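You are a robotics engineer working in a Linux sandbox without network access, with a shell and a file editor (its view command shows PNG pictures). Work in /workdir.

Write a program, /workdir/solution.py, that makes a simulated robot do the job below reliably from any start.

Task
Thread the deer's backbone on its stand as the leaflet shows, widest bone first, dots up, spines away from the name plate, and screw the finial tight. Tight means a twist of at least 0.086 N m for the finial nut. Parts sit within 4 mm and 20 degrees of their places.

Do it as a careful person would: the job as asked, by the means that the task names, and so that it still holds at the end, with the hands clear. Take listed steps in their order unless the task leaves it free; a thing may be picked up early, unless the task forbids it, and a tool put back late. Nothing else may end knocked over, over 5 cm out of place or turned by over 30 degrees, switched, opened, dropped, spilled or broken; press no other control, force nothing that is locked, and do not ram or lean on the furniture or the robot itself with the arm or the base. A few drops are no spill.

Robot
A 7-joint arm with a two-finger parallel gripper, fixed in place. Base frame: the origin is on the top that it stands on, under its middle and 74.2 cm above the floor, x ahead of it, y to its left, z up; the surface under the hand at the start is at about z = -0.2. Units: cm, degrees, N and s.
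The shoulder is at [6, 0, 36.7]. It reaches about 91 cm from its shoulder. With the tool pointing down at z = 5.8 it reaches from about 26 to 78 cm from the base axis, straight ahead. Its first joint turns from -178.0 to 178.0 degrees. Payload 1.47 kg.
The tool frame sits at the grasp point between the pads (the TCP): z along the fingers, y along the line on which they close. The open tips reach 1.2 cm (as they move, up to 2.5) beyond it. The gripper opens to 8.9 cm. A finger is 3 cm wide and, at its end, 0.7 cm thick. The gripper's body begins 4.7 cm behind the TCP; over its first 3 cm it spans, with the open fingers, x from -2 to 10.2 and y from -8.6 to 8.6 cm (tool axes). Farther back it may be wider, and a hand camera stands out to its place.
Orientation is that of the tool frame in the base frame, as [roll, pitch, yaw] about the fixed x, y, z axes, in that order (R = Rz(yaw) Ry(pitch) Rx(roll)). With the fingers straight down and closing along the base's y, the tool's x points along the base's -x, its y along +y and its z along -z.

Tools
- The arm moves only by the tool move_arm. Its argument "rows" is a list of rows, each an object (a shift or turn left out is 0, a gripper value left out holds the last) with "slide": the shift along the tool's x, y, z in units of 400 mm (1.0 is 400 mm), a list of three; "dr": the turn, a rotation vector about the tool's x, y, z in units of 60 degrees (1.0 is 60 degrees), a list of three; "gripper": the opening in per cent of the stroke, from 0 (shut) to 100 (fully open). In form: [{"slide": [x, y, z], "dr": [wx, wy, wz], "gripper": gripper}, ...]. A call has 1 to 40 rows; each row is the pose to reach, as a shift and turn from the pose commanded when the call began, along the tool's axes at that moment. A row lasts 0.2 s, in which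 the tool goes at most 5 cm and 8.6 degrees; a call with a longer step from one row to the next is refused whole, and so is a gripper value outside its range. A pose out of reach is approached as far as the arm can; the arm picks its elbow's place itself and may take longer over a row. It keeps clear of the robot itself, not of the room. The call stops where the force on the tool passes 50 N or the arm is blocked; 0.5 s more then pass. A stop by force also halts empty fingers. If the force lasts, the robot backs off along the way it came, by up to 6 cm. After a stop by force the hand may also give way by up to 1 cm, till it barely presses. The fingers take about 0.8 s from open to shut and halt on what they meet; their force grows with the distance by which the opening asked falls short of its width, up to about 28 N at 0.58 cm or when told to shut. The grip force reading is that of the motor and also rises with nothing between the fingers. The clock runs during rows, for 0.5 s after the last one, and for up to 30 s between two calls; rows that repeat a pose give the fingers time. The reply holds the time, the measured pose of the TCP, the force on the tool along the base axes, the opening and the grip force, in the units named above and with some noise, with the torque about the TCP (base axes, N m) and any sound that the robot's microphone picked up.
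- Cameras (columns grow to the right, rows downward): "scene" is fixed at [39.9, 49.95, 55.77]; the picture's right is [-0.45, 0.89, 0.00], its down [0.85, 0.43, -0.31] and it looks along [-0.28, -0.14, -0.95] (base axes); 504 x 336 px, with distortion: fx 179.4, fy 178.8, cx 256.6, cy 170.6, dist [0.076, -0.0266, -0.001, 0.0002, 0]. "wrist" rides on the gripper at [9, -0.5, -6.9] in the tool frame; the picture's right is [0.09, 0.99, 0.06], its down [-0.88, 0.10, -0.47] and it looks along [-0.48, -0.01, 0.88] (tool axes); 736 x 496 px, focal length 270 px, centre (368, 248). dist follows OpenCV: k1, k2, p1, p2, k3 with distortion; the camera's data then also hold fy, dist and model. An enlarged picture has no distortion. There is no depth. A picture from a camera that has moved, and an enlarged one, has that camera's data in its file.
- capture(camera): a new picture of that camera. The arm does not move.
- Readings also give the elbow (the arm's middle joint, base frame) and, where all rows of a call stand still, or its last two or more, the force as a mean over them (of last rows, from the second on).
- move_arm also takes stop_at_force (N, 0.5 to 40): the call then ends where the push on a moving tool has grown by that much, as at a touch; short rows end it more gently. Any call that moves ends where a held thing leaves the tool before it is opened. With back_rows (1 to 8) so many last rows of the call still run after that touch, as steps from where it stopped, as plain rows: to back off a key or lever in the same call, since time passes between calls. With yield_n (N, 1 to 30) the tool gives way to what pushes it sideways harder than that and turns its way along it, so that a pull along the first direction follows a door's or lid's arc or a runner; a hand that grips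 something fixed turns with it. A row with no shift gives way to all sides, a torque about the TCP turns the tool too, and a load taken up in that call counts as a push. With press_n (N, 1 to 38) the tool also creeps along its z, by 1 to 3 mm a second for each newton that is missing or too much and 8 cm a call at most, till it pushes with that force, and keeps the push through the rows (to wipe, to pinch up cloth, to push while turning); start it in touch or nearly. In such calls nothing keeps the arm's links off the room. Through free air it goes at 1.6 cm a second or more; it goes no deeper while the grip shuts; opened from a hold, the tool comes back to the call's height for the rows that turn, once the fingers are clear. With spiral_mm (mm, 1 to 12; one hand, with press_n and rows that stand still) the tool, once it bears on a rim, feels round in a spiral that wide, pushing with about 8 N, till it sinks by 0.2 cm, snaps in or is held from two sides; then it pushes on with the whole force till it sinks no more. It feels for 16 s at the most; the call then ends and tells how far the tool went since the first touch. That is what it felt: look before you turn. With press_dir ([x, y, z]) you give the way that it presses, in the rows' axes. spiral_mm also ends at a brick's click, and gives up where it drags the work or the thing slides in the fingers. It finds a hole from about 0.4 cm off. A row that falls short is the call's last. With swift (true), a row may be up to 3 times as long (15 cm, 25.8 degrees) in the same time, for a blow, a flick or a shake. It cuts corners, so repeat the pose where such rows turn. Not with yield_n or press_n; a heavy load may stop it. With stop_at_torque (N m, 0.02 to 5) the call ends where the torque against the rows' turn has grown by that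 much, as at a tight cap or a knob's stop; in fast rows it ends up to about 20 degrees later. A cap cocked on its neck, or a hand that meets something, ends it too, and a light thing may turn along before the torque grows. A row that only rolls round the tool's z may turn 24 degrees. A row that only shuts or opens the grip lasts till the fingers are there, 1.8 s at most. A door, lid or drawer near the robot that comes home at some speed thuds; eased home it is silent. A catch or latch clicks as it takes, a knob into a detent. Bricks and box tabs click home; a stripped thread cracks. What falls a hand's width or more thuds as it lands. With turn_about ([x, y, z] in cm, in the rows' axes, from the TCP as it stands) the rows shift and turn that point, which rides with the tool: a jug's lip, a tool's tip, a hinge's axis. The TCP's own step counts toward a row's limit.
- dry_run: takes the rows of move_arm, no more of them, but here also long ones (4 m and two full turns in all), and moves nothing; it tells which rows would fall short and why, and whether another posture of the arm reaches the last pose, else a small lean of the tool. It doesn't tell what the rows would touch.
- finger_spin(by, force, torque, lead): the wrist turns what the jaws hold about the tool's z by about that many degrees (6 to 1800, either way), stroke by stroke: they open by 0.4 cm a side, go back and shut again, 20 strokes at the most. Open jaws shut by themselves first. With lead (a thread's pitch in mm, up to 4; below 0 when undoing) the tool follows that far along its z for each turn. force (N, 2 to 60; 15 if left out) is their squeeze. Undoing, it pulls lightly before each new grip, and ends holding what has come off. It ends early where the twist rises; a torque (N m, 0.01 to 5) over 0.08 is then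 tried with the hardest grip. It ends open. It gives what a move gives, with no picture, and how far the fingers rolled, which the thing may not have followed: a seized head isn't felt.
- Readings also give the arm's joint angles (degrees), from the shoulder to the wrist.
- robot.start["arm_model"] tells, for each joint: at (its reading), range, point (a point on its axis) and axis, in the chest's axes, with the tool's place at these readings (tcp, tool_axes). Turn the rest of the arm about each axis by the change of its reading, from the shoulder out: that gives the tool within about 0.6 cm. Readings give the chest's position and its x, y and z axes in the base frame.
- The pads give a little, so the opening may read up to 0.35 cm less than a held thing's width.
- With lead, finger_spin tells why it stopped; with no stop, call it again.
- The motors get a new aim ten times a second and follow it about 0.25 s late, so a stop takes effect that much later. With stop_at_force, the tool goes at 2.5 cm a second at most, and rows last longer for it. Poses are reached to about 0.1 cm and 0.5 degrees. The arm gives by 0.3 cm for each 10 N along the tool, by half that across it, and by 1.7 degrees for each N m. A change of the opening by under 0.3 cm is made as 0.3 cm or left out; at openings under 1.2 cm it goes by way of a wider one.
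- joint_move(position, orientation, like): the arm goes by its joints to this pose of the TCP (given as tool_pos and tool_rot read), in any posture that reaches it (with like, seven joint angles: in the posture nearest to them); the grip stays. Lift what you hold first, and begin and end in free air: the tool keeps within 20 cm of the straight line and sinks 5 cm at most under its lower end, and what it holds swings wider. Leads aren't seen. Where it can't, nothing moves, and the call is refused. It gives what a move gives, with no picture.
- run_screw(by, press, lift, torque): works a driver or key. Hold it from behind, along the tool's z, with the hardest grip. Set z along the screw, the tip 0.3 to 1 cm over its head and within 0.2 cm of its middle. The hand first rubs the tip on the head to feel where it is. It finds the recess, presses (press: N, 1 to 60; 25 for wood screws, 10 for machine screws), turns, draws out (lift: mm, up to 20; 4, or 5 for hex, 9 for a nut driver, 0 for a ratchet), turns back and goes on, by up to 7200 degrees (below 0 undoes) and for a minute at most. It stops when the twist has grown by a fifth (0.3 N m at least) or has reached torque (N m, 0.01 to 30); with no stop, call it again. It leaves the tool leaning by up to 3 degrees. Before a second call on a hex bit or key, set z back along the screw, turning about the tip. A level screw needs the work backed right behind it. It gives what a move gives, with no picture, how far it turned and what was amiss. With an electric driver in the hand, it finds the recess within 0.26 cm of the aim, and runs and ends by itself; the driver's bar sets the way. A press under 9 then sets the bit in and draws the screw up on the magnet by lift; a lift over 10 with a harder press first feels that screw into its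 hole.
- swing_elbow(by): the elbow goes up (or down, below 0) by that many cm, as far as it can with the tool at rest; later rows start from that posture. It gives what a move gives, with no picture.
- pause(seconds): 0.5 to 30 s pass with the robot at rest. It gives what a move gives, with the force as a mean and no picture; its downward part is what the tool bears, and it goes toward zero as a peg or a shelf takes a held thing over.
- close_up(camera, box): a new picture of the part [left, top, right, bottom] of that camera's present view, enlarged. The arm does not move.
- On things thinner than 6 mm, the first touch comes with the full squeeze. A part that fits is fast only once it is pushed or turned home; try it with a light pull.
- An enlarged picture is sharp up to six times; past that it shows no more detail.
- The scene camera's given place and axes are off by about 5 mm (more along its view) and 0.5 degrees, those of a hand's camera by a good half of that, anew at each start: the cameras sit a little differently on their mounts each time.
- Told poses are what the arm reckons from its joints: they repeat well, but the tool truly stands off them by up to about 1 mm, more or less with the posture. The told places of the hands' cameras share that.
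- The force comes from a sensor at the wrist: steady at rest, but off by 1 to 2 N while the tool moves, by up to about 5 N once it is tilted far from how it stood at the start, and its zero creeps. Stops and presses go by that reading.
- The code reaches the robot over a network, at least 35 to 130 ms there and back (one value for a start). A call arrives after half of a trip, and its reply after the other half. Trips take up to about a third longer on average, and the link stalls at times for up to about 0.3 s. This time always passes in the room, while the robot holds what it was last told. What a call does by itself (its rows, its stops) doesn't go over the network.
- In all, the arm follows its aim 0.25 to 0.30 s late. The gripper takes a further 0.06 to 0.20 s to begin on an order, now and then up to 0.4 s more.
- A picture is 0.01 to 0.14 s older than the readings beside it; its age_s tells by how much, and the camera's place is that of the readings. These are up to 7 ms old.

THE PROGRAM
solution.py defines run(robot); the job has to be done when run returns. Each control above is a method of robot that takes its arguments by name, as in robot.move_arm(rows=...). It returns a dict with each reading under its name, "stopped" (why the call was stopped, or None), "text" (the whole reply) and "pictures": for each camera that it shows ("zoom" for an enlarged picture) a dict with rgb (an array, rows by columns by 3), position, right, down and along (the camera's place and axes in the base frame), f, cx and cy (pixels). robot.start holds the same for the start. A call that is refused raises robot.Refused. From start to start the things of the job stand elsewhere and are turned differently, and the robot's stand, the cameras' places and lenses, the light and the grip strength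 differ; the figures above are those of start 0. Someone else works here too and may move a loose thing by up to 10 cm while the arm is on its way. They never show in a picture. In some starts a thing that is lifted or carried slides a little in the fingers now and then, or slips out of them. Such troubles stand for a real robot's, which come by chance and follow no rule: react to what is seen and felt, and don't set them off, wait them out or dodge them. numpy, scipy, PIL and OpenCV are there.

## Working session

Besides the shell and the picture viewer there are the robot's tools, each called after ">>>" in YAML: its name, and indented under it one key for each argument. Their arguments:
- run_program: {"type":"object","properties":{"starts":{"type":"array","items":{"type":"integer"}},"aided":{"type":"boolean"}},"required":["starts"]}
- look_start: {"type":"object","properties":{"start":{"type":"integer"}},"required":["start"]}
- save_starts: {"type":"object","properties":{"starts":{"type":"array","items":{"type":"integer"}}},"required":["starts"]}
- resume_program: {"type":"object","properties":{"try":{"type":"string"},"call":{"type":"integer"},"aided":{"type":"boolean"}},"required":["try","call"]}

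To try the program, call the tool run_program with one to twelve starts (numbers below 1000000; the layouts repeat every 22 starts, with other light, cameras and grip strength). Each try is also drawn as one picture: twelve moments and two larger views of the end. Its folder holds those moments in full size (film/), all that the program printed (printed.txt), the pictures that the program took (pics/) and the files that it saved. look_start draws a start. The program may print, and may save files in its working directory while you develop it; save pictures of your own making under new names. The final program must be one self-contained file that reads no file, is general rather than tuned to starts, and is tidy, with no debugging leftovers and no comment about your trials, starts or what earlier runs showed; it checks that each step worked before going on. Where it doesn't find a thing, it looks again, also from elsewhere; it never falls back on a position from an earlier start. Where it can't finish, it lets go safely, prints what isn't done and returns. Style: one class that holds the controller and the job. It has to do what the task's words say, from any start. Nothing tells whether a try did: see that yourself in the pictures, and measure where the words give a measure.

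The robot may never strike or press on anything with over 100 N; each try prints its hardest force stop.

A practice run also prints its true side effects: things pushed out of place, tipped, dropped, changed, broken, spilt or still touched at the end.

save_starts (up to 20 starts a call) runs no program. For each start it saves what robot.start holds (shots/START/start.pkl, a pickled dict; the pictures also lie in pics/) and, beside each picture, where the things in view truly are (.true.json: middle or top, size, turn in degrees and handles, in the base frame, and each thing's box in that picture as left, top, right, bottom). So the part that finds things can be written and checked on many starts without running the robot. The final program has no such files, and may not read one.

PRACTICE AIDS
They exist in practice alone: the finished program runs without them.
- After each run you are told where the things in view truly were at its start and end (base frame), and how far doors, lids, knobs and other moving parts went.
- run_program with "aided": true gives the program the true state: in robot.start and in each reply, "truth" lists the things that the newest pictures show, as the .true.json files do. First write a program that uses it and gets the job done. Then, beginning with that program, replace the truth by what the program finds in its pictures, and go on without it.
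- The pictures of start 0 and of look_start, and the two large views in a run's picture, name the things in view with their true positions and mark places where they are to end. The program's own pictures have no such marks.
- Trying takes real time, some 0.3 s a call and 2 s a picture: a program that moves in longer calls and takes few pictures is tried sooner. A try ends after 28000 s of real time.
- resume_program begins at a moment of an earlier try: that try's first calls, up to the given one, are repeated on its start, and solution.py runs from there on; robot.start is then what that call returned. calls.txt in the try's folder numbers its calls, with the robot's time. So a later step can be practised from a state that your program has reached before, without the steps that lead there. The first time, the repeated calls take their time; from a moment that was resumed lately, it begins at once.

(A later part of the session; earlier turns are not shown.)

```bash
cd /workdir && sed -n 1,520p core.py
```

```text
"""Threads the deer's backbone on its stand and screws the finial tight.

Units are cm, degrees and N. A pose is a 4 x 4 matrix. A part's frame has its origin in the middle
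of its underside and z along its hole. A bone's y points along its spine, the stand's y away from
its name plate. The shapes below are nominal: the kit's scale is measured at each start.

An outline has a row for each point on an edge: position, tangent, and 1 if the picture is known to
be brighter on the tangent's left, -1 if darker, else 0.
"""
from contextlib import suppress
from functools import lru_cache
from itertools import islice, product
from types import SimpleNamespace as Record

import cv2
import numpy as np
from numpy.linalg import inv, norm
from scipy.optimize import least_squares
from scipy.spatial import ConvexHull
from scipy.spatial.transform import Rotation

BONES = 6
HEIGHT = {"bone": 1.9, "disc": 0.5, "nut": 2.2, "stand": 2.0}
RADIUS = {"bone": 5.6, "disc": 1.5, "nut": 1.25, "stand": 8.2}
FALLEN = {"bone": [[(-25, 2), (25, 2)], [(80, 1.75), (100, 1.75)]],
          "disc": [[(20, 1.3)], [(40, 1.5)], [(60, 1.7)]],
          "nut": [[(180, 1.1), (153, 1.1), (125, 1.2)], [(90, 1.2)], [(35, 1.3)]]}
PEG_SEAT = 1.7
FELT_PINCH, FELT_STEP = 0.924, 0.07
COLLAR_TOP, ROD_SHOULDER, THREAD_START, ROD_TIP = 3.0, 16.7, 17.3, 18.0
THREAD_LEAD_MM = 0.7
TWIST_NM = 0.15

STROKE = 8.88
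FINGER_TIP = 2.5
FINGER_HALF_WIDTH = 1.5
SHOULDER = np.array([6.0, 0.0])
PEDESTAL = (-14, -13.2, 6.5), (13.2, 21.6, 10)
LEANS = (0, 10, 18, 26, 34, 42, 52)
ROD_VIEWS = (4.5, 5), (-4.5, 5), (-5.5, 6.5), (5.5, 6.5)

CELL = 0.25
GROUND = np.stack(np.meshgrid(np.arange(-30, 110, CELL), np.arange(-95, 95, CELL)), axis=-1)
X, Y, Z, ROLL, PITCH, YAW = range(6)


# ---------------------------------------------------------------- geometry

def frame(at=(0, 0, 0), turn=(0, 0, 0)):
    """The pose with this origin and rotation vector."""
    pose = np.eye(4)
    pose[:3, :3] = cv2.Rodrigues(np.radians(np.asarray(turn, float)))[0]
    pose[:3, 3] = at
    return pose


def hand_frame(at, heading, lean=0):
    """Fingers down and camera side toward the heading; a lean swings the fingers that way."""
    return frame(at, (0, 0, heading)) @ frame(turn=(0, -lean, 0)) @ frame(turn=(180, 0, 0))


def corner_frame(at, heading, lean, behind):
    """The hand frame that has the fingers' lowest corners so far behind this point."""
    corner = np.subtract(at, (*behind * toward(heading), 0))
    return hand_frame(corner, heading, lean) @ frame((FINGER_HALF_WIDTH, 0, -FINGER_TIP))


def finger_span(lean, rise):
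    """From where to where a leaning finger reaches ahead of its lowest corner, so far above that."""
    cos, sin = toward(lean + 1e-6)
    return -rise * sin / cos, np.minimum(rise * cos / sin, (2 * FINGER_HALF_WIDTH - rise * sin) / cos)


def raised(pose, by):
    return frame((0, 0, by)) @ pose


def apply(pose, points):
    return np.asarray(points) @ pose[:3, :3].T + pose[:3, 3]


def turn_of(pose):
    return Rotation.from_matrix(pose[:3, :3]).as_rotvec(degrees=True)


def heading_of(vector):
    return np.degrees(np.arctan2(vector[1], vector[0]))


def toward(heading):
    return np.array([np.cos(np.radians(heading)), np.sin(np.radians(heading))])


def tilt_of(pose):
    return np.degrees(np.arccos(np.clip(pose[2, 2], -1, 1)))


def apart(a, b):
    """The level distance between two poses."""
    return norm(a[:2, 3] - b[:2, 3])


def box_distance(points, low, high):
    beyond = np.maximum(np.subtract(low, points), np.subtract(points, high))
    return norm(np.maximum(beyond, 0), axis=-1) + np.minimum(beyond.max(axis=-1), 0)


def hidden_by_box(eye, points, low, high, margin):
    rays = points - eye + 1e-9
    a, b = (np.minimum(low, high) - margin - eye) / rays, (np.maximum(low, high) + margin - eye) / rays
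    enter, leave = np.minimum(a, b).max(axis=1), np.maximum(a, b).min(axis=1)
    return (enter < leave) & (enter < 1) & (leave > 0)


def pillar_distance(points, at, radius, top):
    beyond = np.c_[norm(points[:, :2] - at, axis=1) - radius, points[:, 2] - top]
    return norm(np.maximum(beyond, 0), axis=1) + np.minimum(beyond.max(axis=1), 0)


# ---------------------------------------------------------------- shapes of the kit

def circle(centre, radius, count, sign=0):
    angle = (np.arange(count) + 0.5) * 2 * np.pi / count
    cos, sin, zero = np.cos(angle), np.sin(angle), np.zeros(count)
    return np.c_[centre + radius * np.c_[cos, sin, zero], -sin, cos, zero, zero + sign]


def path(corners, spacing, sign=0):
    corners = np.asarray(corners, float)
    legs = np.diff(corners, axis=0)
    ends = np.r_[0, np.cumsum(norm(legs, axis=1))]
    along = np.arange(spacing / 2, ends[-1], spacing)
    leg = np.searchsorted(ends, along) - 1
    tangent = legs[leg] / norm(legs[leg], axis=1)[:, None]
    return np.c_[corners[leg] + tangent * (along - ends[leg])[:, None], tangent, 0 * along + sign]


def rectangle(x, y, z):
    return np.array([(x, -y, z), (x, y, z), (-x, y, z), (-x, -y, z), (x, -y, z)])


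def lathe(profile, at=(0, 0), count=48):
    """Points on a turned shape with these (radius, height) steps."""
    return np.vstack([circle((*at, z), radius, count)[:, :3] for radius, z in profile])


def silhouette(points, eye, spacing, sign=0):
    """The outline of a convex shape as seen from the eye."""
    rays = points - eye
    along = rays.mean(axis=0) / norm(rays.mean(axis=0))
    right = np.cross(along, np.eye(3)[np.argmin(abs(along))])
    flat = np.c_[rays @ right, rays @ np.cross(right, along)] / (rays @ along)[:, None]
    hull = cv2.convexHull(np.float32(1000 * flat), returnPoints=False).ravel()
    return path(points[np.r_[hull, hull[0]]], spacing, sign)


def facing(rim, eye):
    """The part of a rim round the z axis that is turned to the eye."""
    return rim[rim[:, :2] @ eye[:2] > (rim[:, :2] ** 2).sum(axis=1)]


def sees_underside(eye):
    return bool(eye[2] < -0.3 * norm(eye))


def wing(rank, side, z):
    widest = np.array([(1.62, -.57), (3.32, -.9), (5.31, -1.77), (5.53, -1.1), (3.9, .18), (1.57, .74)])
    narrowest = np.array([(1.63, -.6), (2.15, -1.05), (2.86, -1.6), (3.06, -1.05), (2.5, -.1), (1.58, .62)])
    corners = widest + (narrowest - widest) * rank / (BONES - 1)
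    return np.c_[corners * (side, 1), np.full(len(corners), z)][::side]


def spine_end(rank):
    return 4.63 - 0.14 * rank


def spine(rank, z):
    return [(0.2, 2.8, z), (0.2, spine_end(rank), z), (-0.2, spine_end(rank), z), (-0.2, 2.8, z)]


BONE_FLIP = frame((0, 0, 1.9), (0, 180, 0))
BONE_DOTS = np.vstack([circle((side * 2.26, -0.1, 1.267), 0.48, 14) for side in (1, -1)])
BONE_FACE = np.vstack([circle((0, 0, 1.9), 1.654, 48, 1), path(rectangle(0.394, 0.247, 1.817), 0.13, -1),
                       *(circle((side * 1.061, 2.215, 1.642), 0.37, 10, 1) for side in (1, -1))])
BOARD_SIDES = np.vstack([path([(-6, side, 0.75 - PEG_SEAT), (6, side, 0.75 - PEG_SEAT)], 0.2) for side in (2.5, -2.5)])
DISC_SOLID = lathe([(1.5, 0), (1.5, 0.25), (1.5, 0.5)])
NUT_SOLID = lathe([(0.8, 0), (1.225, 0.32), (1.225, 0.65), (1.225, 1.0), (1.245, 1.33), (0.88, 1.85), (0.36, 2.12), (0.01, 2.19)])
NUT_UNDERSIDE = np.vstack([circle((0, 0, 0), 0.22, 30, 1), circle((0, 0, 0), 0.8, 16)])
BASE_SOLID = np.vstack([lathe([(0.25, 0.2), (0.25, 1.75), (0.18, 1.93), (0.01, 2.0)], corner[:2], 12)
                        for corner in rectangle(6.25, 4.75, 0)[:4]])
ROD_SOLID = np.vstack([rectangle(0.345, 0.195, z)[:4] for z in (COLLAR_TOP, ROD_SHOULDER)])
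STUD_SOLID = lathe([(0.2, ROD_SHOULDER), (0.2, ROD_TIP - 0.17), (0.1, ROD_TIP)])


@lru_cache(None)
def bone_limbs(rank):
    return np.vstack([path(corners, 0.3, 1) for corners in (wing(rank, 1, 1.1), wing(rank, -1, 1.1), spine(rank, 1.45))])


@lru_cache(None)
def solid_of(kind, rank):
    """Points on a part's surface."""
    if kind != "bone":
        return DISC_SOLID if kind == "disc" else NUT_SOLID
    levels = np.linspace(0.3, 1.6, 7)
    body = lathe([(1.65, 0), (1.65, 0.15), (1.65, 0.3), (1.4, 0.95), (1.65, 1.6), (1.65, 1.75), (1.65, 1.9)])
    posts = [lathe([(0.37, z) for z in levels], (side * 1.06, 2.2), 12) for side in (1, -1)]
    edges = [spine(rank, z) for z in levels] + [wing(rank, side, z) for side in (1, -1) for z in (0.75, 1, 1.2)]
    edges += [[(1.2, 1.2, z), (1.2, 2.3, z), (0, 2.95, z), (-1.2, 2.3, z), (-1.2, 1.2, z)] for z in (0.75, 1.2)]
    return np.vstack([body, *posts, *(path(corners, 0.15)[:, :3] for corners in edges)])


def outline_of(part, eye, sharp):
    """A thing's edges as seen from the eye; with sharp, those alone that serve for exact measuring."""
    if part.kind == "bone":
        edges = np.vstack([BONE_FACE] + [BONE_DOTS] * int(eye[2] > 0) + [bone_limbs(part.rank)] * (not sharp))
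        side = frame() if eye[2] > 0 else BONE_FLIP
        return np.c_[apply(side, edges[:, :3]), edges[:, 3:6] @ side[:3, :3].T, edges[:, 6]]
    if part.kind == "disc":
        return np.vstack([silhouette(DISC_SOLID, eye, 0.2), facing(circle((0, 0, 0.5), 1.5, 48), eye),
                          circle((0, 0, 0.5), 0.48, 16)])
    if part.kind == "board":
        return BOARD_SIDES
    if part.kind == "nut":
        rim = circle((0, 0, 1.33), 1.245, 64) if eye[2] > 0 else circle((0, 0, 0.32), 1.225, 64)
        return np.vstack([silhouette(NUT_SOLID, eye, 0.12), facing(rim, eye)] + [NUT_UNDERSIDE] * sees_underside(eye))
    if part.kind == "stand":
        base = silhouette(BASE_SOLID, eye, 0.4)
        return base if part.load else np.vstack([base, circle((0, 0, 2.73), 1.98, 40, 1)])
    stud, rod = silhouette(STUD_SOLID, eye, 0.06), silhouette(ROD_SOLID, eye, 0.12)
    bare = max(COLLAR_TOP + part.load + 0.1, ROD_SHOULDER - 2.5)
    return np.vstack([stud[stud[:, 2] > ROD_SHOULDER + 0.05], rod[rod[:, 2] > bare], circle((0, 0, ROD_TIP), 0.1, 8)])


# ---------------------------------------------------------------- picture helpers

def sample(image, pixels):
    pixels = np.float32(pixels)
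    return cv2.remap(image, pixels[..., 0], pixels[..., 1], cv2.INTER_LINEAR, borderMode=cv2.BORDER_REPLICATE)


def edge_maps(image, bins):
    """For each direction, how clearly the picture gets darker that way; then the same for any change."""
    logs = np.log(cv2.GaussianBlur(image, (0, 0), 0.7) + 12)
    across, down = (cv2.Sobel(logs, cv2.CV_32F, *order) / 8 for order in ((1, 0), (0, 1)))
    total = np.sqrt((across ** 2 + down ** 2).sum(axis=2)) + 1e-6
    signed, unsigned = [], []
    for index in range(bins):
        cos, sin = np.float32(toward(index * 360 / bins))
        slope = cos * across + sin * down
        size = norm(slope, axis=2)
        unsigned.append(size / (size + 0.04) * (size / total) ** 6)
        signed.append(unsigned[-1] * (slope.sum(axis=2) < 0))
    return np.array([(each + cv2.dilate(each, np.ones((3, 3)))) / 2 for each in signed + unsigned])


def ring_mean(mask, inner, outer):
    """For each ground cell, the mean of the mask between two distances from it."""
    steps = np.arange(-round(outer / CELL), round(outer / CELL) + 1) * CELL
    distance = np.hypot(*np.meshgrid(steps, steps))
    kernel = np.float32((distance >= inner) & (distance <= outer))
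    return cv2.filter2D(np.float32(mask), -1, kernel / kernel.sum())


def peaks(score, least, spacing, most):
    """The ground places of the highest separate scores."""
    score, found = score.copy(), []
    while len(found) < most and score.max() > least:
        row, column = np.unravel_index(score.argmax(), score.shape)
        found.append(GROUND[row, column])
        cv2.circle(score, (int(column), int(row)), int(spacing / CELL), 0, -1)
    return found


class BackboneJob:
    """The arm's controller and the job. A step that cannot be done raises RuntimeError."""

    def __init__(self, robot):
        self.robot = robot
        start = robot.start
        self.read(start)
        self.aim = self.tool
        chest = frame(start["chest position"])
        chest[:3, :3] = np.transpose(start["chest axes"])
        model = start["arm_model"]
        tool = frame(model["tcp"])
        tool[:3, :3] = np.transpose(model["tool_axes"])
        self.arm = Record(angles=np.array(model["at"]), limits=np.array(model["range"]), tool=chest @ tool,
                          points=apply(chest, model["point"]), axes=np.array(model["axis"]) @ chest[:3, :3].T)
        self.told_mount = inv(self.tool) @ self.camera_pose(robot.capture(camera="wrist")["pictures"]["wrist"])
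        self.mount = self.told_mount
        self.table = -0.5
        self.scale = 1.0
        self.calibrated = False
        self.mat = np.zeros(GROUND.shape[:2], bool)
        self.bare = np.zeros(GROUND.shape[:2], bool)
        self.paper = np.zeros(GROUND.shape[:2], bool)
        self.walls = np.zeros((0, 3))
        self.bumped = False
        self.leaflet = None
        self.stand = None
        self.stand_heights = []
        self.wanted = [each for rank in range(BONES) for each in (("disc", 0), ("bone", rank))][1:] + [("nut", 0)]
        self.loose = []
        self.dismissed = []
        self.unexplained = []
        self.pegs = []
        self.held = None

    # ------------------------------------------------------------ kinematics and room

    def forward(self, angles):
        """The tool's pose, and a point on each joint's axis and its direction."""
        pose, points, axes = np.eye(4), [], []
        for point, axis, change in zip(self.arm.points, self.arm.axes, angles - self.arm.angles):
            points.append(apply(pose, point))
            axes.append(pose[:3, :3] @ axis)
            joint = frame(turn=axis * change)
            joint[:3, 3] = point - joint[:3, :3] @ point
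            pose = pose @ joint
        return pose @ self.arm.tool, np.array(points), np.array(axes)

    def posture(self, goal):
        """Joint angles for a tool pose, with the elbow out to a side if the wrist would reach its limit, or None."""
        out = heading_of(apply(goal, (0, 0, -25))[:2] - SHOULDER)
        for swivel in (0, 60, -60):
            like = np.array([out + swivel, 20, -swivel, 110, 0, 50, 0])
            rest = inv(self.forward(like)[0]) @ goal
            like[6] = heading_of((rest[0, 0] + rest[1, 1], rest[1, 0] - rest[0, 1]))
            angles = self.posture_like(goal, like)
            if angles is not None or not swivel and abs(like[6]) < 150:
                break
        return angles

    def posture_like(self, goal, like):
        """Joint angles for a tool pose that are near these, with the elbow up and away from the limits, or None."""
        low, high = (self.arm.limits + (5, -5)).T
        low[3], low[4], high[4] = 27, -90, 90
        angles = np.clip(like, low, high)
        ease = np.array([1, 1, 0.15, 1, 1, 1, 1])
        for _ in range(35):
            pose, points, axes = self.forward(angles)
            error = np.r_[(goal - pose)[:3, 3] / 30, np.radians(turn_of(goal @ inv(pose)))]
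            if abs(error).max() < 5e-4:
                return angles if abs(axes[3, 2]) < 0.55 and abs(angles[0]) < 135 else None
            jacobian = np.vstack([np.cross(axes, pose[:3, 3] - points).T / 30, axes.T])
            weights = ease
            for _ in range(2):
                weighted = jacobian * weights
                step = weights * (weighted.T @ np.linalg.solve(weighted @ weighted.T + 1e-4 * np.eye(6), error))
                weights = ease * ~((angles <= low) & (step < 0) | (angles >= high) & (step > 0))
            angles = np.clip(angles + np.degrees(step) * 0.35 / max(0.35, abs(step).max()), low, high)
        return None

    def spheres(self, angles, opening):
        """Centres and radii of spheres round the forearm, the hand and what it holds."""
        tool, joints, _ = self.forward(angles)
        hand = [(-3.8, 0, -9.8, 2.8), (5.5, 0, -10.5, 1), (0, 0, -16, 4.8), (0, 0, -21, 4.3), (0, 0, -26, 4.6),
                (*apply(self.mount, (0, 0, -1.2)), 2.2)]
        for side in (1, -1):
            pad = side * (opening / 2 + 0.35)
            hand += [(1.2, pad, 2.2, 0.35), (-1.2, pad, 2.2, 0.35), (0, pad + side * 0.2, 0, 1.6),
                     (0, side * (3.7 + 0.37 * opening), -4, 1.7), (0, side * 2.6, -7, 3.1), (0, side * 1.4, -11.5, 3.7)]
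        hand = np.array(hand)
        if self.held:
            surface = solid_of(self.held.kind, self.held.rank)[::12] * self.scale
            hand = np.vstack([hand, np.c_[apply(self.held.in_hand, surface), np.full(len(surface), 0.3)]])
        forearm = joints[5] + np.outer((0, 0.25, 0.5, 1), joints[3] - joints[5])
        return np.vstack([apply(tool, hand[:, :3]), forearm]), np.r_[hand[:, 3], 6, 6, 6.5, 6.5]

    def clearance(self, angles, opening, target=None):
        """The gap between the arm and all that is known in the room; the fingers may touch a target and the table."""
        centres, radii = self.spheres(angles, opening)
        fingers = radii < 1.65
        gaps = [np.where(fingers & bool(target), np.inf, centres[:, 2] - self.table),
                *(-centres[:, :2] @ wall[:2] - wall[2] for wall in self.walls),
                box_distance(centres, *PEDESTAL),
                pillar_distance(centres, SHOULDER, 5.5, 42), pillar_distance(centres, (-11, 17), 4, 200)]
        if self.leaflet is not None:
            local = apply(inv(self.leaflet), centres)
            gaps.append(np.maximum(box_distance(local, (-24, 0, -9), (24, 21, 29)), local @ (0, -0.91, 0.41)))
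        if self.stand:
            local = apply(inv(self.stand.pose), centres) / self.scale
            top = COLLAR_TOP + self.stand.load
            stack = (5.5, -1.8, 0.8, min(top, 9.5)), (4, -1.8, 0.8, top), (1.7, -1.7, 2.7, top), (0.3, 0, 4.7, top)
            for x, front, back, z in stack * bool(self.stand.load):
                gaps.append(self.scale * box_distance(local, (-x, front, COLLAR_TOP), (x, back, z)))
            gaps += [self.scale * box_distance(local, (-6.5, -5, -9), (6.5, 5, HEIGHT["stand"])) + 0.8 * fingers,
                     self.scale * pillar_distance(local, (0, 0), 2, COLLAR_TOP) + 0.6 * fingers,
                     self.scale * pillar_distance(local, (0, 0), 0.8, ROD_TIP)]
        for peg in self.pegs:
            gaps.append(pillar_distance(centres, peg, 0.3, self.table + 1.5))
        for part in self.loose:
            if part is not target and norm(centres - part.pose[:3, 3], axis=1).min() < 16:
                surface = apply(part.pose, solid_of(part.kind, part.rank)[::5] * self.scale)
                gaps.append(norm(centres[:, None] - surface, axis=2).min(axis=1) + 0.7)
        return (np.min(gaps, axis=0) - radii).min()

    # ------------------------------------------------------------ moving

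    def read(self, reply):
        self.tool = frame(reply["tool_pos"])
        self.tool[:3, :3] = Rotation.from_euler("xyz", reply["tool_rot"], degrees=True).as_matrix()
        self.angles = np.array(reply["joint angles"])
        self.opening = reply["grip_width"]
        self.force = np.array(reply["contact_force"])
        return reply

    def glide(self, goal, step=2.5, **stops):
        """Goes straight to the goal by so many cm a row; tells whether it got there."""
        change = inv(self.aim) @ goal
        shift, turn = change[:3, 3], turn_of(change)
        count = int(min(38, max(norm(shift) / step, norm(turn) / 8))) + 1
        return self.follow([self.aim @ frame(shift * share, turn * share) for share in np.arange(1, count + 1) / count], **stops)

    def follow(self, poses, **stops):
        changes = [inv(self.aim) @ pose for pose in poses + poses[-1:]]
        rows = [{"slide": (change[:3, 3] / 40).tolist(), "dr": (turn_of(change) / 60).tolist()} for change in changes]
        return self.arrive(self.robot.move_arm(rows=rows, **stops), poses[-1])

    def arrive(self, reply, goal):
        """Keeps track of the commanded pose, round which the measured one scatters; tells whether the goal was reached."""
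        stopped = self.read(reply)["stopped"]
        miss = inv(goal) @ self.tool
        share = 1 if stopped or norm(miss[:3, 3]) > 0.3 or norm(turn_of(miss)) > 1 else 0.2
        self.aim = goal @ frame(share * miss[:3, 3], share * turn_of(miss))
        return not stopped and norm(miss[:3, 3]) < 0.6 and norm(turn_of(miss)) < 3

    def grip(self, opening):
        row = {"gripper": float(np.clip(100 * opening / STROKE, 0, 100))}
        self.read(self.robot.move_arm(rows=[row, row]))

    def is_clear(self, route, margin):
        """Whether the arm keeps this margin along a route; near an end that is tighter, it has to gain room steadily."""
        ends = [(self.forward(end)[0], self.clearance(end, self.opening)) for end in (self.angles, route[-1])]
        for start, end in zip([self.angles] + route, route):
            count = 3 + int(max(abs(end - start)[:4].max() / 2, abs(end - start).max() / 8))
            for angles in np.linspace(start, end, count)[1:]:
                tool = self.forward(angles)[0]
                needed = min(margin, *(gap - 0.5 + norm((tool - pose)[:3, 3]) / 5 for pose, gap in ends))
                if self.clearance(angles, self.opening) < needed:
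                    return False
        return True

    def waypoint(self, pose, like, height):
        """A posture above the pose, at an easy distance from the shoulder."""
        out = pose[:2, 3] - SHOULDER
        above = pose.copy()
        above[:3, 3] = *(SHOULDER + out / norm(out) * np.clip(norm(out), 33, 62)), max(height, pose[2, 3])
        upright = hand_frame(above[:3, 3], heading_of(np.cross((0, 0, 1), pose[:3, 1])))
        found = self.posture_like(above, like)
        return self.posture_like(upright, like) if found is None else found

    def travel(self, goal, angles=None):
        """Goes to the goal by the joints, over whatever is in the way; tells whether it got there."""
        angles = self.posture(goal) if angles is None else angles
        if angles is None or self.clearance(angles, self.opening) < -0.5:
            return False
        routes = [[angles]]
        for height in (14, 26, 37):
            leave, arrive = self.waypoint(self.tool, self.angles, height), self.waypoint(goal, angles, height)
            routes += [via + [angles] for via in ([leave], [arrive], [leave, arrive])
                       if all(each is not None for each in via)]
        for margin, route in product((3, 1.5, 0.7), routes):
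            if self.is_clear(route, margin):
                return all(self.swing(each) for each in route)
        return False

    def swing(self, angles, splits=3):
        """Turns the joints evenly to these angles, in parts that keep the tool near a straight line.

        Where the joint move is refused, or after a bump, the tool feels its way along by rows."""
        pose, halfway = self.forward(angles)[0], (self.angles + angles) / 2
        middle = self.forward(halfway)[0][:3, 3]
        bow = norm(middle - (pose + self.tool)[:3, 3] / 2)
        if splits and (bow > 14 or middle[2] < min(pose[2, 3], self.tool[2, 3]) - 3):
            return self.swing(halfway, splits - 1) and self.swing(angles, splits - 1)
        orientation = Rotation.from_matrix(pose[:3, :3]).as_euler("xyz", degrees=True)
        if not self.bumped:
            with suppress(self.robot.Refused):
                reply = self.robot.joint_move(position=pose[:3, 3].tolist(), orientation=orientation.tolist(), like=angles.tolist())
                self.bumped = any(word in str(reply["stopped"]) for word in ("force", "blocked"))
                return self.arrive(reply, pose)
        count = 2 + int(abs(angles - self.angles).sum() / 3)
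        poses = [self.forward(each)[0] for each in np.linspace(self.angles, angles, count)[1:]]
        return all(self.follow(poses[index:index + 36], stop_at_force=10) for index in range(0, len(poses), 36))

    def visit(self, goal, gap=2.5):
        """Travels to a pose for looking, if it is within reach and well clear of everything."""
        angles = self.posture(goal)
        return angles is not None and self.clearance(angles, self.opening) > gap and self.travel(goal, angles)

    # ------------------------------------------------------------ pictures

    @staticmethod
    def camera_pose(picture):
        pose = frame(picture["position"])
        pose[:3, :3] = np.column_stack([picture["right"], picture["down"], picture["along"]])
        return pose

    def view_of(self, picture):
        return Record(image=np.float32(picture["rgb"]), tool=self.camera_pose(picture) @ inv(self.told_mount),
                      f=picture["f"], centre=np.array([picture["cx"], picture["cy"]]) - 0.5, opening=self.opening)

    def wide_view(self):
        self.lens = self.view_of(self.robot.capture(camera="wrist")["pictures"]["wrist"])
        return self.lens

    def close_view(self, point, radius):
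        """An enlarged picture of what lies within the radius of the point, or None if that is out of view."""
        local = apply(inv(self.tool @ self.mount), point)
        size = np.array(self.lens.image.shape[1::-1])
        middle = self.lens.centre + self.lens.f * local[:2] / local[2]
        if local[2] < 2 or (middle < 0).any() or (middle > size).any():
            return None
        half = size * np.clip(self.lens.f * radius * norm(local) / local[2] ** 2 / size[1], 1 / 12, 0.49)
        middle = np.clip(middle, half, size - half)
        reply = self.robot.close_up(camera="wrist", box=np.r_[middle - half, middle + half].tolist())
        return self.view_of(reply["pictures"]["zoom"])
```

```bash
cd /workdir && sed -n 520,1010p core.py
```

```text
    def eye(self, view):
        return (view.tool @ self.mount)[:3, 3]

    def project(self, view, points):
        local = apply(inv(view.tool @ self.mount), points)
        return view.centre + view.f * local[..., :2] / np.maximum(local[..., 2:], 0.1)

    def pixels_per_cm(self, view, point):
        return view.f / apply(inv(view.tool @ self.mount), point)[2]

    def unproject(self, view, pixel, height):
        ray = (view.tool @ self.mount)[:3, :3] @ np.r_[(pixel - view.centre) / view.f, 1]
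        return self.eye(view) + ray * (height - self.eye(view)[2]) / ray[2]

    def visible(self, view, points, margin=0.1):
        """Which points are in the picture and behind neither the gripper nor the robot's pedestal."""
        pixels = self.project(view, points)
        shown = ((pixels > 2) & (pixels < np.array(view.image.shape[1::-1]) - 3)).all(axis=-1)
        local = apply(inv(view.tool), points[shown])
        pad = view.opening / 2
        tip = np.sqrt(5.5 ** 2 - (pad - 0.9) ** 2) - 3
        boxes = np.array([((-1.5, pad, -2), (1.5, pad + 0.7, tip)), ((-1.5, pad, -3), (1.5, pad + 1.5, tip - 1.2)),
                          ((-1.6, min(pad, 1.5), -6), (1.6, pad + 4.5, tip - 3.8)), ((-2.6, 0, -15), (2.6, 5.5, -4.4))])
        hidden = hidden_by_box(self.eye(view), points[shown], *PEDESTAL, 0.3)
        for box, mirror in product(boxes, ((1, 1, 1), (1, -1, 1))):
            hidden |= hidden_by_box(self.mount[:3, 3], local, *box * mirror, margin)
        shown[shown] = ~hidden
        return shown

    # ------------------------------------------------------------ fitting shapes to pictures

    def trace(self, view, part, pose, sharp):
        """A thing's visible outline at this pose: its rows, their pixels and their normals in the picture."""
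        outline = outline_of(part, apply(inv(pose), self.eye(view)) / self.scale, sharp)
        outline = outline[self.visible(view, apply(pose, outline[:, :3] * self.scale))]
        pixels = self.project(view, apply(pose, outline[:, :3] * self.scale))
        ahead = self.project(view, apply(pose, (outline[:, :3] + 0.01 * outline[:, 3:6]) * self.scale)) - pixels
        return outline, pixels, ahead[:, ::-1] * (-1, 1) / (norm(ahead, axis=1)[:, None] + 1e-9)

    def match(self, view, guesses, anchor, reach, density):
        """Slides each (thing, pose) level within the reach of the anchor point; gives the best score, thing and pose."""
        bins = 16
        shrink = min(1.0, density / self.pixels_per_cm(view, anchor))
        span = int(reach * self.pixels_per_cm(view, anchor) * shrink) + 1
        small = cv2.resize(view.image, None, fx=shrink, fy=shrink, interpolation=cv2.INTER_AREA)
        maps = np.pad(edge_maps(small, bins), ((0, 0), (span, span + 1), (span, span + 1)))
        windows = np.lib.stride_tricks.sliding_window_view(maps, (2 * span + 1,) * 2, axis=(1, 2))
        best = (0, *guesses[0])
        for part, pose in guesses:
            outline, pixels, normals = self.trace(view, part, pose, False)
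            if len(outline) < 20:
                continue
            direction = np.round((heading_of(normals.T) + 180 * (outline[:, 6] < 0)) * bins / 360).astype(int) % bins
            column, row = np.round((pixels + 0.5) * shrink - 0.5).astype(int).T
            scores = windows[direction + bins * (outline[:, 6] == 0), row, column].sum(axis=0) / (len(outline) + 5)
            if scores.max() > best[0]:
                shift = (np.array(np.unravel_index(scores.argmax(), scores.shape))[::-1] - span) / shrink
                found = self.unproject(view, self.project(view, anchor) + shift, anchor[2])
                best = (scores.max(), part, frame(found - anchor) @ pose)
        return best

    def find_edges(self, view, part, pose, reach):
        """For the points of a thing's outline, the clearest edge in the picture within the reach."""
        outline, pixels, normals = self.trace(view, part, pose, True)
        if not len(outline):
            return Record(view=view, points=outline[:, :3], pixels=pixels, normals=normals, sought=0)
        density = self.pixels_per_cm(view, apply(pose, outline[:, :3].mean(axis=0) * self.scale))
        steps = np.linspace(-1, 1, 25) * max(3, reach * density)
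        smooth = cv2.GaussianBlur((view.image / 255) ** 2.2, (0, 0), max(0.8, steps[-1] / 14))
        light = sample(smooth, pixels[:, None] + steps[:, None] * normals[:, None])
        slope = np.gradient(light, axis=1)
        size = norm(slope, axis=2) * (slope.sum(axis=2) * outline[:, 6:] <= 0)
        before, here, after = size[:, :-2], size[:, 1:-1], size[:, 2:]
        merit = here * (here >= before) * (here >= after) * np.exp(-0.7 * (steps[1:-1] / steps[-1]) ** 2)
        merit /= (light[:, 1:-1].mean(axis=2) + 0.001) ** 0.77
        best = np.arange(len(merit)), merit.argmax(axis=1)
        between = (after - before)[best] / np.maximum(2 * (2 * here - before - after)[best], 1e-9)
        pixels = pixels + normals * (steps[1:-1][best[1]] + np.clip(between, -0.5, 0.5) * steps[13])[:, None]
        clear = merit[best] > 0.011
        return Record(view=view, points=outline[clear, :3], pixels=pixels[clear], normals=normals[clear] / density,
                      sought=len(outline))

    def misfit(self, edges, pose):
        """How many cm each found edge lies off the outline at this pose."""
        return ((self.project(edges.view, apply(pose, edges.points * self.scale)) - edges.pixels) * edges.normals).sum(axis=1)

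    def refine(self, view, part, pose, free, reaches=(0.25, 0.15, 0.08)):
        """Fits the free coordinates of a pose to the picture; also gives the share of the outline that is met."""
        def moved(values):
            change = np.zeros(6)
            change[list(free)] = values
            return pose @ frame(change[:3], 20 * change[3:])

        for reach in reaches:
            edges = self.find_edges(view, part, pose, reach)
            pose = moved(least_squares(lambda values: np.r_[self.misfit(edges, moved(values)), 0.02 * values],
                                       np.zeros(len(free)), loss="cauchy", f_scale=reach / 5, max_nfev=25).x)
        edges = self.find_edges(view, part, pose, 1.5 * reaches[-1])
        return pose, (abs(self.misfit(edges, pose)) < reaches[-1] / 2.5).sum() / max(30, edges.sought)

    # ------------------------------------------------------------ finding things

    def top_of(self, part):
        return apply(part.pose, (0, 0, HEIGHT[part.kind] * self.scale))

    def middle_of(self, part):
        return apply(part.pose, (0, 0, HEIGHT[part.kind] * self.scale / 2))

    def flip(self, part):
        """The change of a part's frame that turns it over where it lies."""
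        return frame((0, 0, HEIGHT[part.kind] * self.scale), (0, 180, 0))

    def resting(self, part, roll):
        """The part's pose on a level surface when it is rolled about its x by so many degrees."""
        pose = frame(turn=(roll, 0, 0))
        return raised(pose, -apply(pose, solid_of(part.kind, part.rank))[:, 2].min() * self.scale)

    def guesses(self, view, kind, point, lies):
        """Things of this kind in the direction of the point: every turn of each (roll, height of the middle)."""
        found = []
        for roll, height in lies:
            middle = self.unproject(view, self.project(view, point), self.table + height * self.scale)
            yaws = {"bone": range(0, 360, 8), "stand": range(0, 180, 4)}.get(kind, range(0, 360, 15 if roll else 360))
            for rank, yaw in product((0, 2, 4, 5) if kind == "bone" else (0,), yaws):
                pose = frame(middle, (0, 0, yaw)) @ frame(turn=(roll, 0, 0)) @ frame((0, 0, -HEIGHT[kind] * self.scale / 2))
                if kind == "nut" or apply(inv(pose), self.eye(view))[2] > 0.3 * norm(self.eye(view) - middle):
                    found.append((Record(kind=kind, rank=rank, load=self.stand.load if self.stand else 0), pose))
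        return found

    def inspect(self, kind, point, reach=1.8):
        """Looks closely for a thing of this kind with its middle in the direction of the point; gives it, or None."""
        view = self.close_view(point, RADIUS[kind] + reach + 0.2)
        if view is None:
            return None
        upright = [(0, foot + HEIGHT[kind] / 2) for foot in ((PEG_SEAT, 0) if kind == "disc" else (0,))]
        turning = (YAW,) * (kind in ("bone", "stand"))
        tries = [(upright, (X, Y, Z) + turning)]
        if self.calibrated and kind != "stand":
            tries += [(lies, (X, Y, Z, ROLL, PITCH) + turning) for lies in (*FALLEN[kind], upright)]
        best = None
        for lies, free in tries:
            guesses = self.guesses(view, kind, point, lies)
            upside_down = lies[0][0] == 180
            if guesses and (not best or best.quality < (0.88 if upside_down else 0.78)):
                _, part, pose = self.match(view, guesses, point, reach, {"bone": 7, "stand": 4}.get(kind, 12))
                reaches = (0.6, 0.4, 0.25) if kind == "stand" else (0.25, 0.25, 0.15, 0.08)
                part.pose, part.quality = self.refine(view, part, pose, free, reaches)
                part.view = view
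                if part.quality > 0.6 and self.describe(part) and (not best or part.quality > best.quality + 0.05):
                    best = part
        return best

    def describe(self, part):
        """Works out how a fitted thing lies and what it rests on; tells whether that is plausible."""
        view, kind = part.view, part.kind
        foot = part.pose[2, 3] if kind == "stand" else apply(part.pose, solid_of(kind, part.rank) * self.scale)[:, 2].min()
        part.on_peg = kind == "disc" and tilt_of(part.pose) < 8 and foot > self.table + 1.2
        part.excess = foot - self.table - PEG_SEAT * self.scale * part.on_peg
        doubt = (0.02 if self.calibrated and kind != "stand" else 0.14) * (self.eye(view)[2] - self.table)
        if abs(part.excess) > doubt and not (self.calibrated and 0 < part.excess < 4):
            return False
        if kind == "nut":
            from_below = sees_underside(apply(inv(part.pose), self.eye(view)))
            brass = np.median(self.warmth(view, circle(self.middle_of(part), 0.6, 24)[:, :3])) > 0.5
            if not brass or from_below and not self.shows_hole(view, part.pose):
                return False
            unsteady = 3 < tilt_of(part.pose) < 75
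            part.quality += 0.3 * from_below - 0.2 * unsteady
        if kind == "bone":
            widths = [(Record(kind=kind, rank=rank), part.pose) for rank in range(BONES)]
            part.rank = self.match(view, widths, self.top_of(part), 0.05, 10)[1].rank
            if self.shows_dots(view, part.pose) is False:
                part.pose = part.pose @ self.flip(part)
        elif part.on_peg:
            turns = [(Record(kind="board"), part.pose @ frame(turn=(0, 0, yaw))) for yaw in range(0, 180, 2)]
            part.pose[:3, :3] = self.match(view, turns, self.top_of(part), 0.3, 12)[2][:3, :3]
        elif tilt_of(part.pose) > 5:
            part.pose = part.pose @ frame(turn=(0, 0, heading_of(part.pose[2, :2]) - (90 if kind == "nut" else 22.5)))
        part.roll = 0 if kind == "disc" else 90 * round(tilt_of(part.pose) / 90)
        if abs(part.excess) <= doubt:
            top = max(self.top_of(part), part.pose[:3, 3], key=lambda point: point[2])
            part.pose = frame(self.unproject(view, self.project(view, top), top[2] - part.excess) - top) @ part.pose
        return True

    def shows_dots(self, view, pose):
        """Whether a bone's wings are coloured on the face that is taken for its top; None if they are hidden."""
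        wings = np.array([(2.1, -0.25, 1.27), (-2.1, -0.25, 1.27)])
        sight = apply(inv(pose), self.eye(view)) / self.scale - wings
        points = apply(pose, np.array([wings, [(1, 0, 1.9), (-1, 0, 1.9)]]) * self.scale)
        shown = self.visible(view, points).all(axis=0) & (norm((wings + sight * 0.63 / sight[:, 2:])[:, :2], axis=1) > 1.8)
        wing, face = np.log(sample(cv2.GaussianBlur(view.image, (0, 0), 1.5), self.project(view, points)) + 6)
        return bool(np.ptp(wing - face, axis=1)[shown].max() > 0.3) if shown.any() else None

    def warmth(self, view, points):
        """How much redder than blue the picture is at these points."""
        logs = np.log(sample(cv2.GaussianBlur(view.image, (0, 0), 1), self.project(view, points[None]))[0] + 5)
        return logs[:, 0] - logs[:, 2]

    def shows_hole(self, view, pose):
        """Whether the nut's hole is where this pose puts it; by its outline alone the nut is much the same either way up."""
        rings = np.array([circle((0, 0, 0), radius, 16)[:, :3] for radius in (0.13, 0.33)]) * self.scale
        inside, around = sample(view.image.mean(axis=2), self.project(view, apply(pose, rings)))
        return np.median(inside - 0.53 * around) < 0

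    def spot(self):
        """Maps the table from where the camera is; gives (kind, point) for all that looks like a thing of the kit."""
        view = self.wide_view()
        logs = np.log(cv2.GaussianBlur(view.image, (0, 0), 0.8) + 4)
        red, yellow, light = logs[..., 0] - logs[..., 1], logs[..., 0] - logs[..., 2], logs.mean(axis=2)
        lit = light > np.percentile(light, 25)
        plain = lit & (red < np.percentile(red[lit], 5) + 0.08)
        golden = yellow > 0.68
        mat = (red < np.median(red[plain]) + 0.14) & (yellow < np.median(yellow[plain]) + 0.4)
        near = cv2.GaussianBlur(np.float32(mat), (0, 0), 20) + 1e-3
        level = (cv2.GaussianBlur(light * mat, (0, 0), 20) + 1e-3 * np.median(light[plain])) / near
        pale = ~mat & ~golden & (light > level - 0.05)
        printed = cv2.blur(np.float32(abs(light - cv2.medianBlur(light, 5)) > 0.03), (25, 25)) > 0.04
        masks = np.float32(np.dstack([mat, golden, pale, pale & printed]))

        def on_ground(height):
            points = np.dstack([GROUND, np.full(GROUND.shape[:2], height)])
            shown = self.visible(view, points, 0.5)
            return shown, *np.moveaxis(sample(masks, self.project(view, points)) * shown[..., None], 2, 0)

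        shown, mat, _, _, paper = on_ground(self.table)
        self.mat |= cv2.morphologyEx(np.uint8(mat > 0.5), cv2.MORPH_OPEN, np.ones((7, 7))) > 0
        self.paper |= paper > 0.5
        below = shown & (norm(GROUND - self.eye(view)[:2], axis=2) < 1.2 * self.eye(view)[2])
        self.bare[below] = mat[below] > 0.5
        self.find_leaflet()
        self.find_walls()
        height = self.table + 1.8
        shown, mat, golden, pale, _ = on_ground(height)
        dark = shown - mat - golden - pale

        def amid_mat(inner, outer, share):
            return np.minimum(1, ring_mean(mat, inner, outer) / share)

        scores = {"bone": ring_mean(pale, 0, 1.3) * (1 - ring_mean(pale, 3.5, 5)) * amid_mat(3.5, 6, 0.4),
                  "stand": ring_mean(shown - mat, 0, 4.5) * amid_mat(8.5, 11, 0.55) * (1 - ring_mean(golden, 3, 5)),
                  "disc": ring_mean(dark, 0.7, 1.3) * (1 - ring_mean(dark, 2.2, 3)) * amid_mat(3, 6, 0.25),
                  "nut": ring_mean(golden, 0, 0.9) * (1 - 2 * ring_mean(golden, 2.2, 3.5)) * amid_mat(2.2, 3.5, 0.5)}
        most = {"bone": BONES + 5, "stand": 2, "disc": BONES + 2, "nut": 3}
        return [(kind, np.r_[place, height]) for kind, score in scores.items()
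                for place in peaks(np.float32(score), 0.6 if kind == "stand" else 0.4, max(3, RADIUS[kind]), most[kind])]

    def find_leaflet(self):
        """Finds the middle of the leaflet's lower edge: print behind it, bare mat before it and beside it."""
        mat, paper = (np.float32(mask[::4, ::4]) for mask in (self.mat, self.paper & ~self.mat))
        offsets = np.stack(np.meshgrid(np.arange(-30, 31), np.arange(-30, 31)), axis=-1) * 4 * CELL
        best = 1.1
        for yaw in range(0, 360, 3):
            along, behind = abs(offsets @ toward(yaw)), offsets @ toward(yaw + 90)
            sheet, before, beside = (np.float32(zone) / zone.sum() for zone in (
                (along < 20) & (behind > 0) & (behind < 8), (along < 20) & (behind < 0) & (behind > -3),
                (along > 22) & (along < 27) & (behind > 0) & (behind < 6)))
            score = cv2.filter2D(paper, -1, sheet) + cv2.filter2D(mat, -1, 0.7 * before + 0.5 * beside - sheet)
            if score.max() > best:
                best = score.max()
                place = GROUND[::4, ::4][np.unravel_index(score.argmax(), score.shape)]
                self.leaflet = frame((*place, self.table), (0, 0, yaw))

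    def find_walls(self):
        """Reckons with a wall behind every edge of the mat that has been seen, except on the side that the leaflet faces."""
        edges = ConvexHull(np.vstack([GROUND[self.mat], circle((*SHOULDER, 0), 24, 12)[:, :2]])).equations
        if self.leaflet is not None:
            edges = edges[edges[:, :2] @ self.leaflet[:2, 1] > -0.5]
        self.walls = edges - (0, 0, 2)

    def take_stock(self):
        """Adds the things that are still lacking and can be seen from here."""
        for kind, point in [each for each in self.spot() if self.lacks(each[0])]:
            known = self.loose + [self.stand] * bool(self.stand)
            if any(norm(each.pose[:2, 3] - point[:2]) < 2.6 for each in known) or kind == "stand" and self.stand:
                continue
            if norm(point[:2] - self.eye(self.lens)[:2]) > 1.1 * self.eye(self.lens)[2]:
                continue
            if self.calibrated and self.leaflet is not None:
                across, behind, _ = apply(inv(self.leaflet), point)
                if behind > 1 and abs(across) < 22 + behind / 2:
                    continue
            part = self.inspect(kind, point)
            if part is None:
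                self.unexplained.append(point)
            if part is None or any(apart(each.pose, part.pose) < 2 for each in known):
                continue
            if any(apart(each.pose, part.pose) < 3 and part.quality < min(0.75, each.quality + 0.03) for each in self.dismissed):
                continue
            if kind == "bone" and not self.calibrated:
                drop = self.eye(part.view)[2] - self.top_of(part)[2]
                self.scale *= drop / (drop - part.excess)
            if kind == "stand":
                self.stand = part
            else:
                self.loose.append(part)

    def survey(self, satisfied, near):
        """Looks down from one place over the table after another till satisfied; tells whether it is."""
        posts = [(SHOULDER + reach * toward(heading), heading + swivel, lean)
                 for heading in range(-105, 106, 15)
                 for reach, swivel, lean in ((33, 70, 20), (33, -70, 20), (42, 0, 20), (56, 0, 30))]
        wanted = 1 / (1 + (norm(GROUND[::8, ::8] - near, axis=2) / 40) ** 2)
        wanted *= norm(GROUND[::8, ::8] - SHOULDER, axis=2) < 90
        for _ in range(14):
            if satisfied():
                break
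            table = cv2.convexHull(np.float32(GROUND[self.mat]))
            inside = np.array([[cv2.pointPolygonTest(table, tuple(place), True) > -4 for place in row]
                               for row in GROUND[::8, ::8]])

            def covered(post):
                offsets = GROUND[::8, ::8] - post[0]
                return (norm(offsets, axis=2) < 40) & (abs(offsets @ toward(post[1]) - post[2] + 15) < 24)

            posts.sort(key=lambda post: -(wanted * inside)[covered(post)].sum())
            for index, (place, heading, lean) in enumerate(posts):
                if cv2.pointPolygonTest(table, tuple(place), True) > 14 and self.visit(hand_frame((*place, 35), heading, lean)):
                    wanted[covered(posts.pop(index))] *= 0.15
                    self.take_stock()
                    break
        return satisfied()

    def peer(self, satisfied):
        """Looks from all sides at what was spotted most often but never made out, till satisfied; tells whether it is."""
        points = np.reshape(self.unexplained, (-1, 3))
        for _ in range(8):
            if not len(points):
                break
            alike = max(norm(points[:, None] - points, axis=2) < 3, key=np.sum)
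            point, points = points[alike].mean(axis=0), points[~alike]
            for heading in range(0, 360, 60):
                sights = (heading, -10, 24, 30), (heading + 180, 55, 24, 15), (heading, -5, 36, 30)
                if not satisfied() and any(self.visit(self.looking_pose(point, *sight)) for sight in sights):
                    self.take_stock()
        return satisfied()

    def parts(self, kind, rank=0):
        return [part for part in self.loose if (part.kind, part.rank) == (kind, rank)]

    def lacks(self, kind):
        """Whether a thing of this kind is still to be found."""
        if kind == "stand":
            return not self.stand
        return any(len(self.parts(*each)) < self.wanted.count(each) for each in self.wanted if each[0] == kind)

    def forget(self, part):
        self.loose = [each for each in self.loose if each is not part]

    def review(self, part):
        """Looks at a known part from here; gives the sighting that replaces it, or None if it isn't there."""
        self.forget(part)
        self.read(self.robot.pause(seconds=0.5))
        seen = self.inspect(part.kind, self.middle_of(part))
        if seen and part.kind == "bone":
            tips = apply(seen.pose, [wing(part.rank, side, 1)[3] * self.scale for side in (1, -1)])
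            seen.rank = seen.rank if self.visible(seen.view, tips).any() else part.rank
            if part.roll > seen.roll and self.shows_dots(seen.view, seen.pose) is None:
                seen.pose, seen.roll = seen.pose @ self.flip(seen), part.roll
        (self.loose if seen else self.dismissed).append(seen or part)
        return seen

    def find(self, kind, rank):
        """The surest and handiest loose part of this kind, searched for if none is known."""
        def known():
            return bool(self.parts(kind, rank))

        if not known():
            near = self.tool[:2, 3]
            surplus = [part for part in self.loose
                       if len(self.parts(part.kind, part.rank)) > self.wanted.count((part.kind, part.rank))]
            self.grip(STROKE)
            self.glide(raised(self.aim, max(0, 14 - self.tool[2, 3])))
            for part in surplus:
                self.forget(part)
            self.unexplained = []
            if not self.survey(known, near) and not self.peer(known):
                self.dismissed = []
                if not self.survey(known, near):
                    raise RuntimeError("it was not found")
        return min(self.parts(kind, rank),
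                   key=lambda part: abs(norm(part.pose[:2, 3] - SHOULDER) - 48) + 500 * max(0, 0.75 - part.quality))

    def looking_pose(self, point, heading, lean, distance, off_axis=20, aside=0):
        """A tool pose from which the camera sees the point so many degrees off the fingers' direction."""
        sight = self.mount[:3, 3] + (-distance * toward(off_axis)[1], aside, distance * toward(off_axis)[0])
        return hand_frame(point, heading, lean) @ frame(-sight)

    def calibrate(self):
        """Finds the camera's true mount, the kit's scale and the table's height from views round a bone."""
        def awkwardness(part):
            return abs(norm(part.pose[:2, 3] - SHOULDER) - 45) + 2 * max(0, 20 - apart(part.pose, self.stand.pose))

        for bone in sorted((part for part in self.loose if part.kind == "bone"), key=awkwardness):
            out = heading_of(bone.pose[:2, 3] - SHOULDER)
            sightings = []
            for swivel, *sight in ((0, 25, 30, 25), (130, 0, 17, 30), (70, 25, 16, 5), (10, -10, 17, 25, 7),
                                   (10, -10, 17, 25, -7), (-20, 30, 16, 30), (-75, 0, 24, 10), (-130, 15, 16, 30)):
                if self.visit(self.looking_pose(self.top_of(bone), out + swivel, *sight)):
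                    self.read(self.robot.pause(seconds=0.5))
                    sightings.append(self.inspect("bone", self.middle_of(bone)))
            sightings = [each for each in sightings if each]
            if len(sightings) >= 5 and self.adjust(sightings):
                return
        raise RuntimeError("the hand camera could not be calibrated")

    def adjust(self, sightings):
        """Fits mount, scale and one bone pose to all sightings of a bone; keeps them if they agree."""
        before = self.mount, self.scale
        bone = sightings[-1]

        def adopt(values):
            self.mount = self.told_mount @ frame(values[:3], values[3:6])
            self.scale = before[1] * (1 + values[6] / 10)
            return bone.pose @ frame(values[7:10], (0, 0, values[10]))

        def misfit(values):
            pose = adopt(values)
            return np.concatenate([self.misfit(each, pose) for each in edges] + [0.01 * values])

        edges = [self.find_edges(each.view, each, each.pose, 0.15) for each in sightings]
        values = least_squares(misfit, np.zeros(11), loss="soft_l1", f_scale=0.05).x
        for reach in (0.12, 0.06):
            pose = adopt(values)
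            edges = [self.find_edges(each.view, each, pose, reach) for each in sightings]
            values = least_squares(misfit, values, loss="cauchy", f_scale=reach / 4).x
        pose = adopt(values)
        if any((abs(self.misfit(each, pose)) < 0.04).sum() < 0.6 * each.sought for each in edges):
            self.mount, self.scale = before
            return False
        rise = pose[2, 3] - self.resting(bone, bone.roll)[2, 3] - self.table
        self.table, self.calibrated = self.table + rise, True
        for part in self.loose + [self.stand]:
            pose = self.match(part.view, [(part, raised(part.pose, rise))], self.top_of(part), 1.5, 8)[2]
            part.pose = self.refine(part.view, part, pose, (X, Y))[0]
        self.pegs = [part.pose[:2, 3] for part in self.loose if part.on_peg]
        return True

    # ------------------------------------------------------------ the stand

    def on_rod(self, height):
        """The pose of a part whose underside is on the rod at this nominal height."""
        return raised(self.stand.pose, height * self.scale)

    def sees_name_plate(self):
        """Whether the side that is taken for the stand's front bears the brass plate."""
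        def face(columns):
            return apply(self.stand.pose, np.array(list(product(columns, [-5], (0.6, 0.8, 1.2, 1.4)))) * self.scale)

        seen = self.inspect("stand", self.middle_of(self.stand)) or self.inspect("stand", self.middle_of(self.stand), 11)
        if seen is None:
            return False
        self.adopt_stand(seen.pose)
        plate, rim = (np.median(self.warmth(seen.view, face(columns)))
                      for columns in (np.linspace(-3.8, 3.8, 30), (-5.8, -5.4, -5, 5, 5.4, 5.8)))
        return plate - rim > 0.25

    def adopt_stand(self, pose):
        """Takes over a pose of the stand's symmetric base, keeping its front where it was."""
        flipped = pose[:3, 1] @ self.stand.pose[:3, 1] < 0
        self.stand.pose = pose @ frame(turn=(0, 0, 180 * flipped))

    def find_front(self):
        """Turns the stand's frame so that its y points away from the name plate."""
        if self.stand.pose[:2, 1] @ (self.stand.pose[:2, 3] - SHOULDER) < 0:
            self.stand.pose = self.stand.pose @ frame(turn=(0, 0, 180))
        for (swivel, lean, distance), _ in product(((0, 0, 37), (40, -10, 40), (-40, -10, 40), (0, 5, 48)), range(2)):
            heading = heading_of(-self.stand.pose[:2, 1]) + swivel
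            if self.visit(self.looking_pose(self.top_of(self.stand), heading, lean, distance, 32)) and self.sees_name_plate():
                return
            self.stand.pose = self.stand.pose @ frame(turn=(0, 0, 180))
        raise RuntimeError("the name plate was not found")

    def rod_view_pose(self, side, ahead=5.0):
        """A tool pose over the stand from which the rod's tip shows beside whatever is held."""
        above = self.on_rod(ROD_TIP)[:3, 3] + (0, 0, 7.5)
        return hand_frame(above, heading_of(-self.stand.pose[:2, 1])) @ frame((-ahead, side, 0))

    def check_stand(self):
        """Goes over the stand and measures its base, wherever it has been moved to; tells whether it could."""
        for side in (4.5, -4.5, 4.5):
            if self.travel(self.rod_view_pose(side)):
                before, middle = self.stand.pose, self.middle_of(self.stand)
                seen = self.inspect("stand", middle) or self.inspect("stand", middle, 11)
                if seen:
                    self.adopt_stand(raised(seen.pose, (before - seen.pose)[2, 3]))
                    if apart(before, seen.pose) < 0.8:
                        return True
            if not self.feels_held():
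                break
        return False
```

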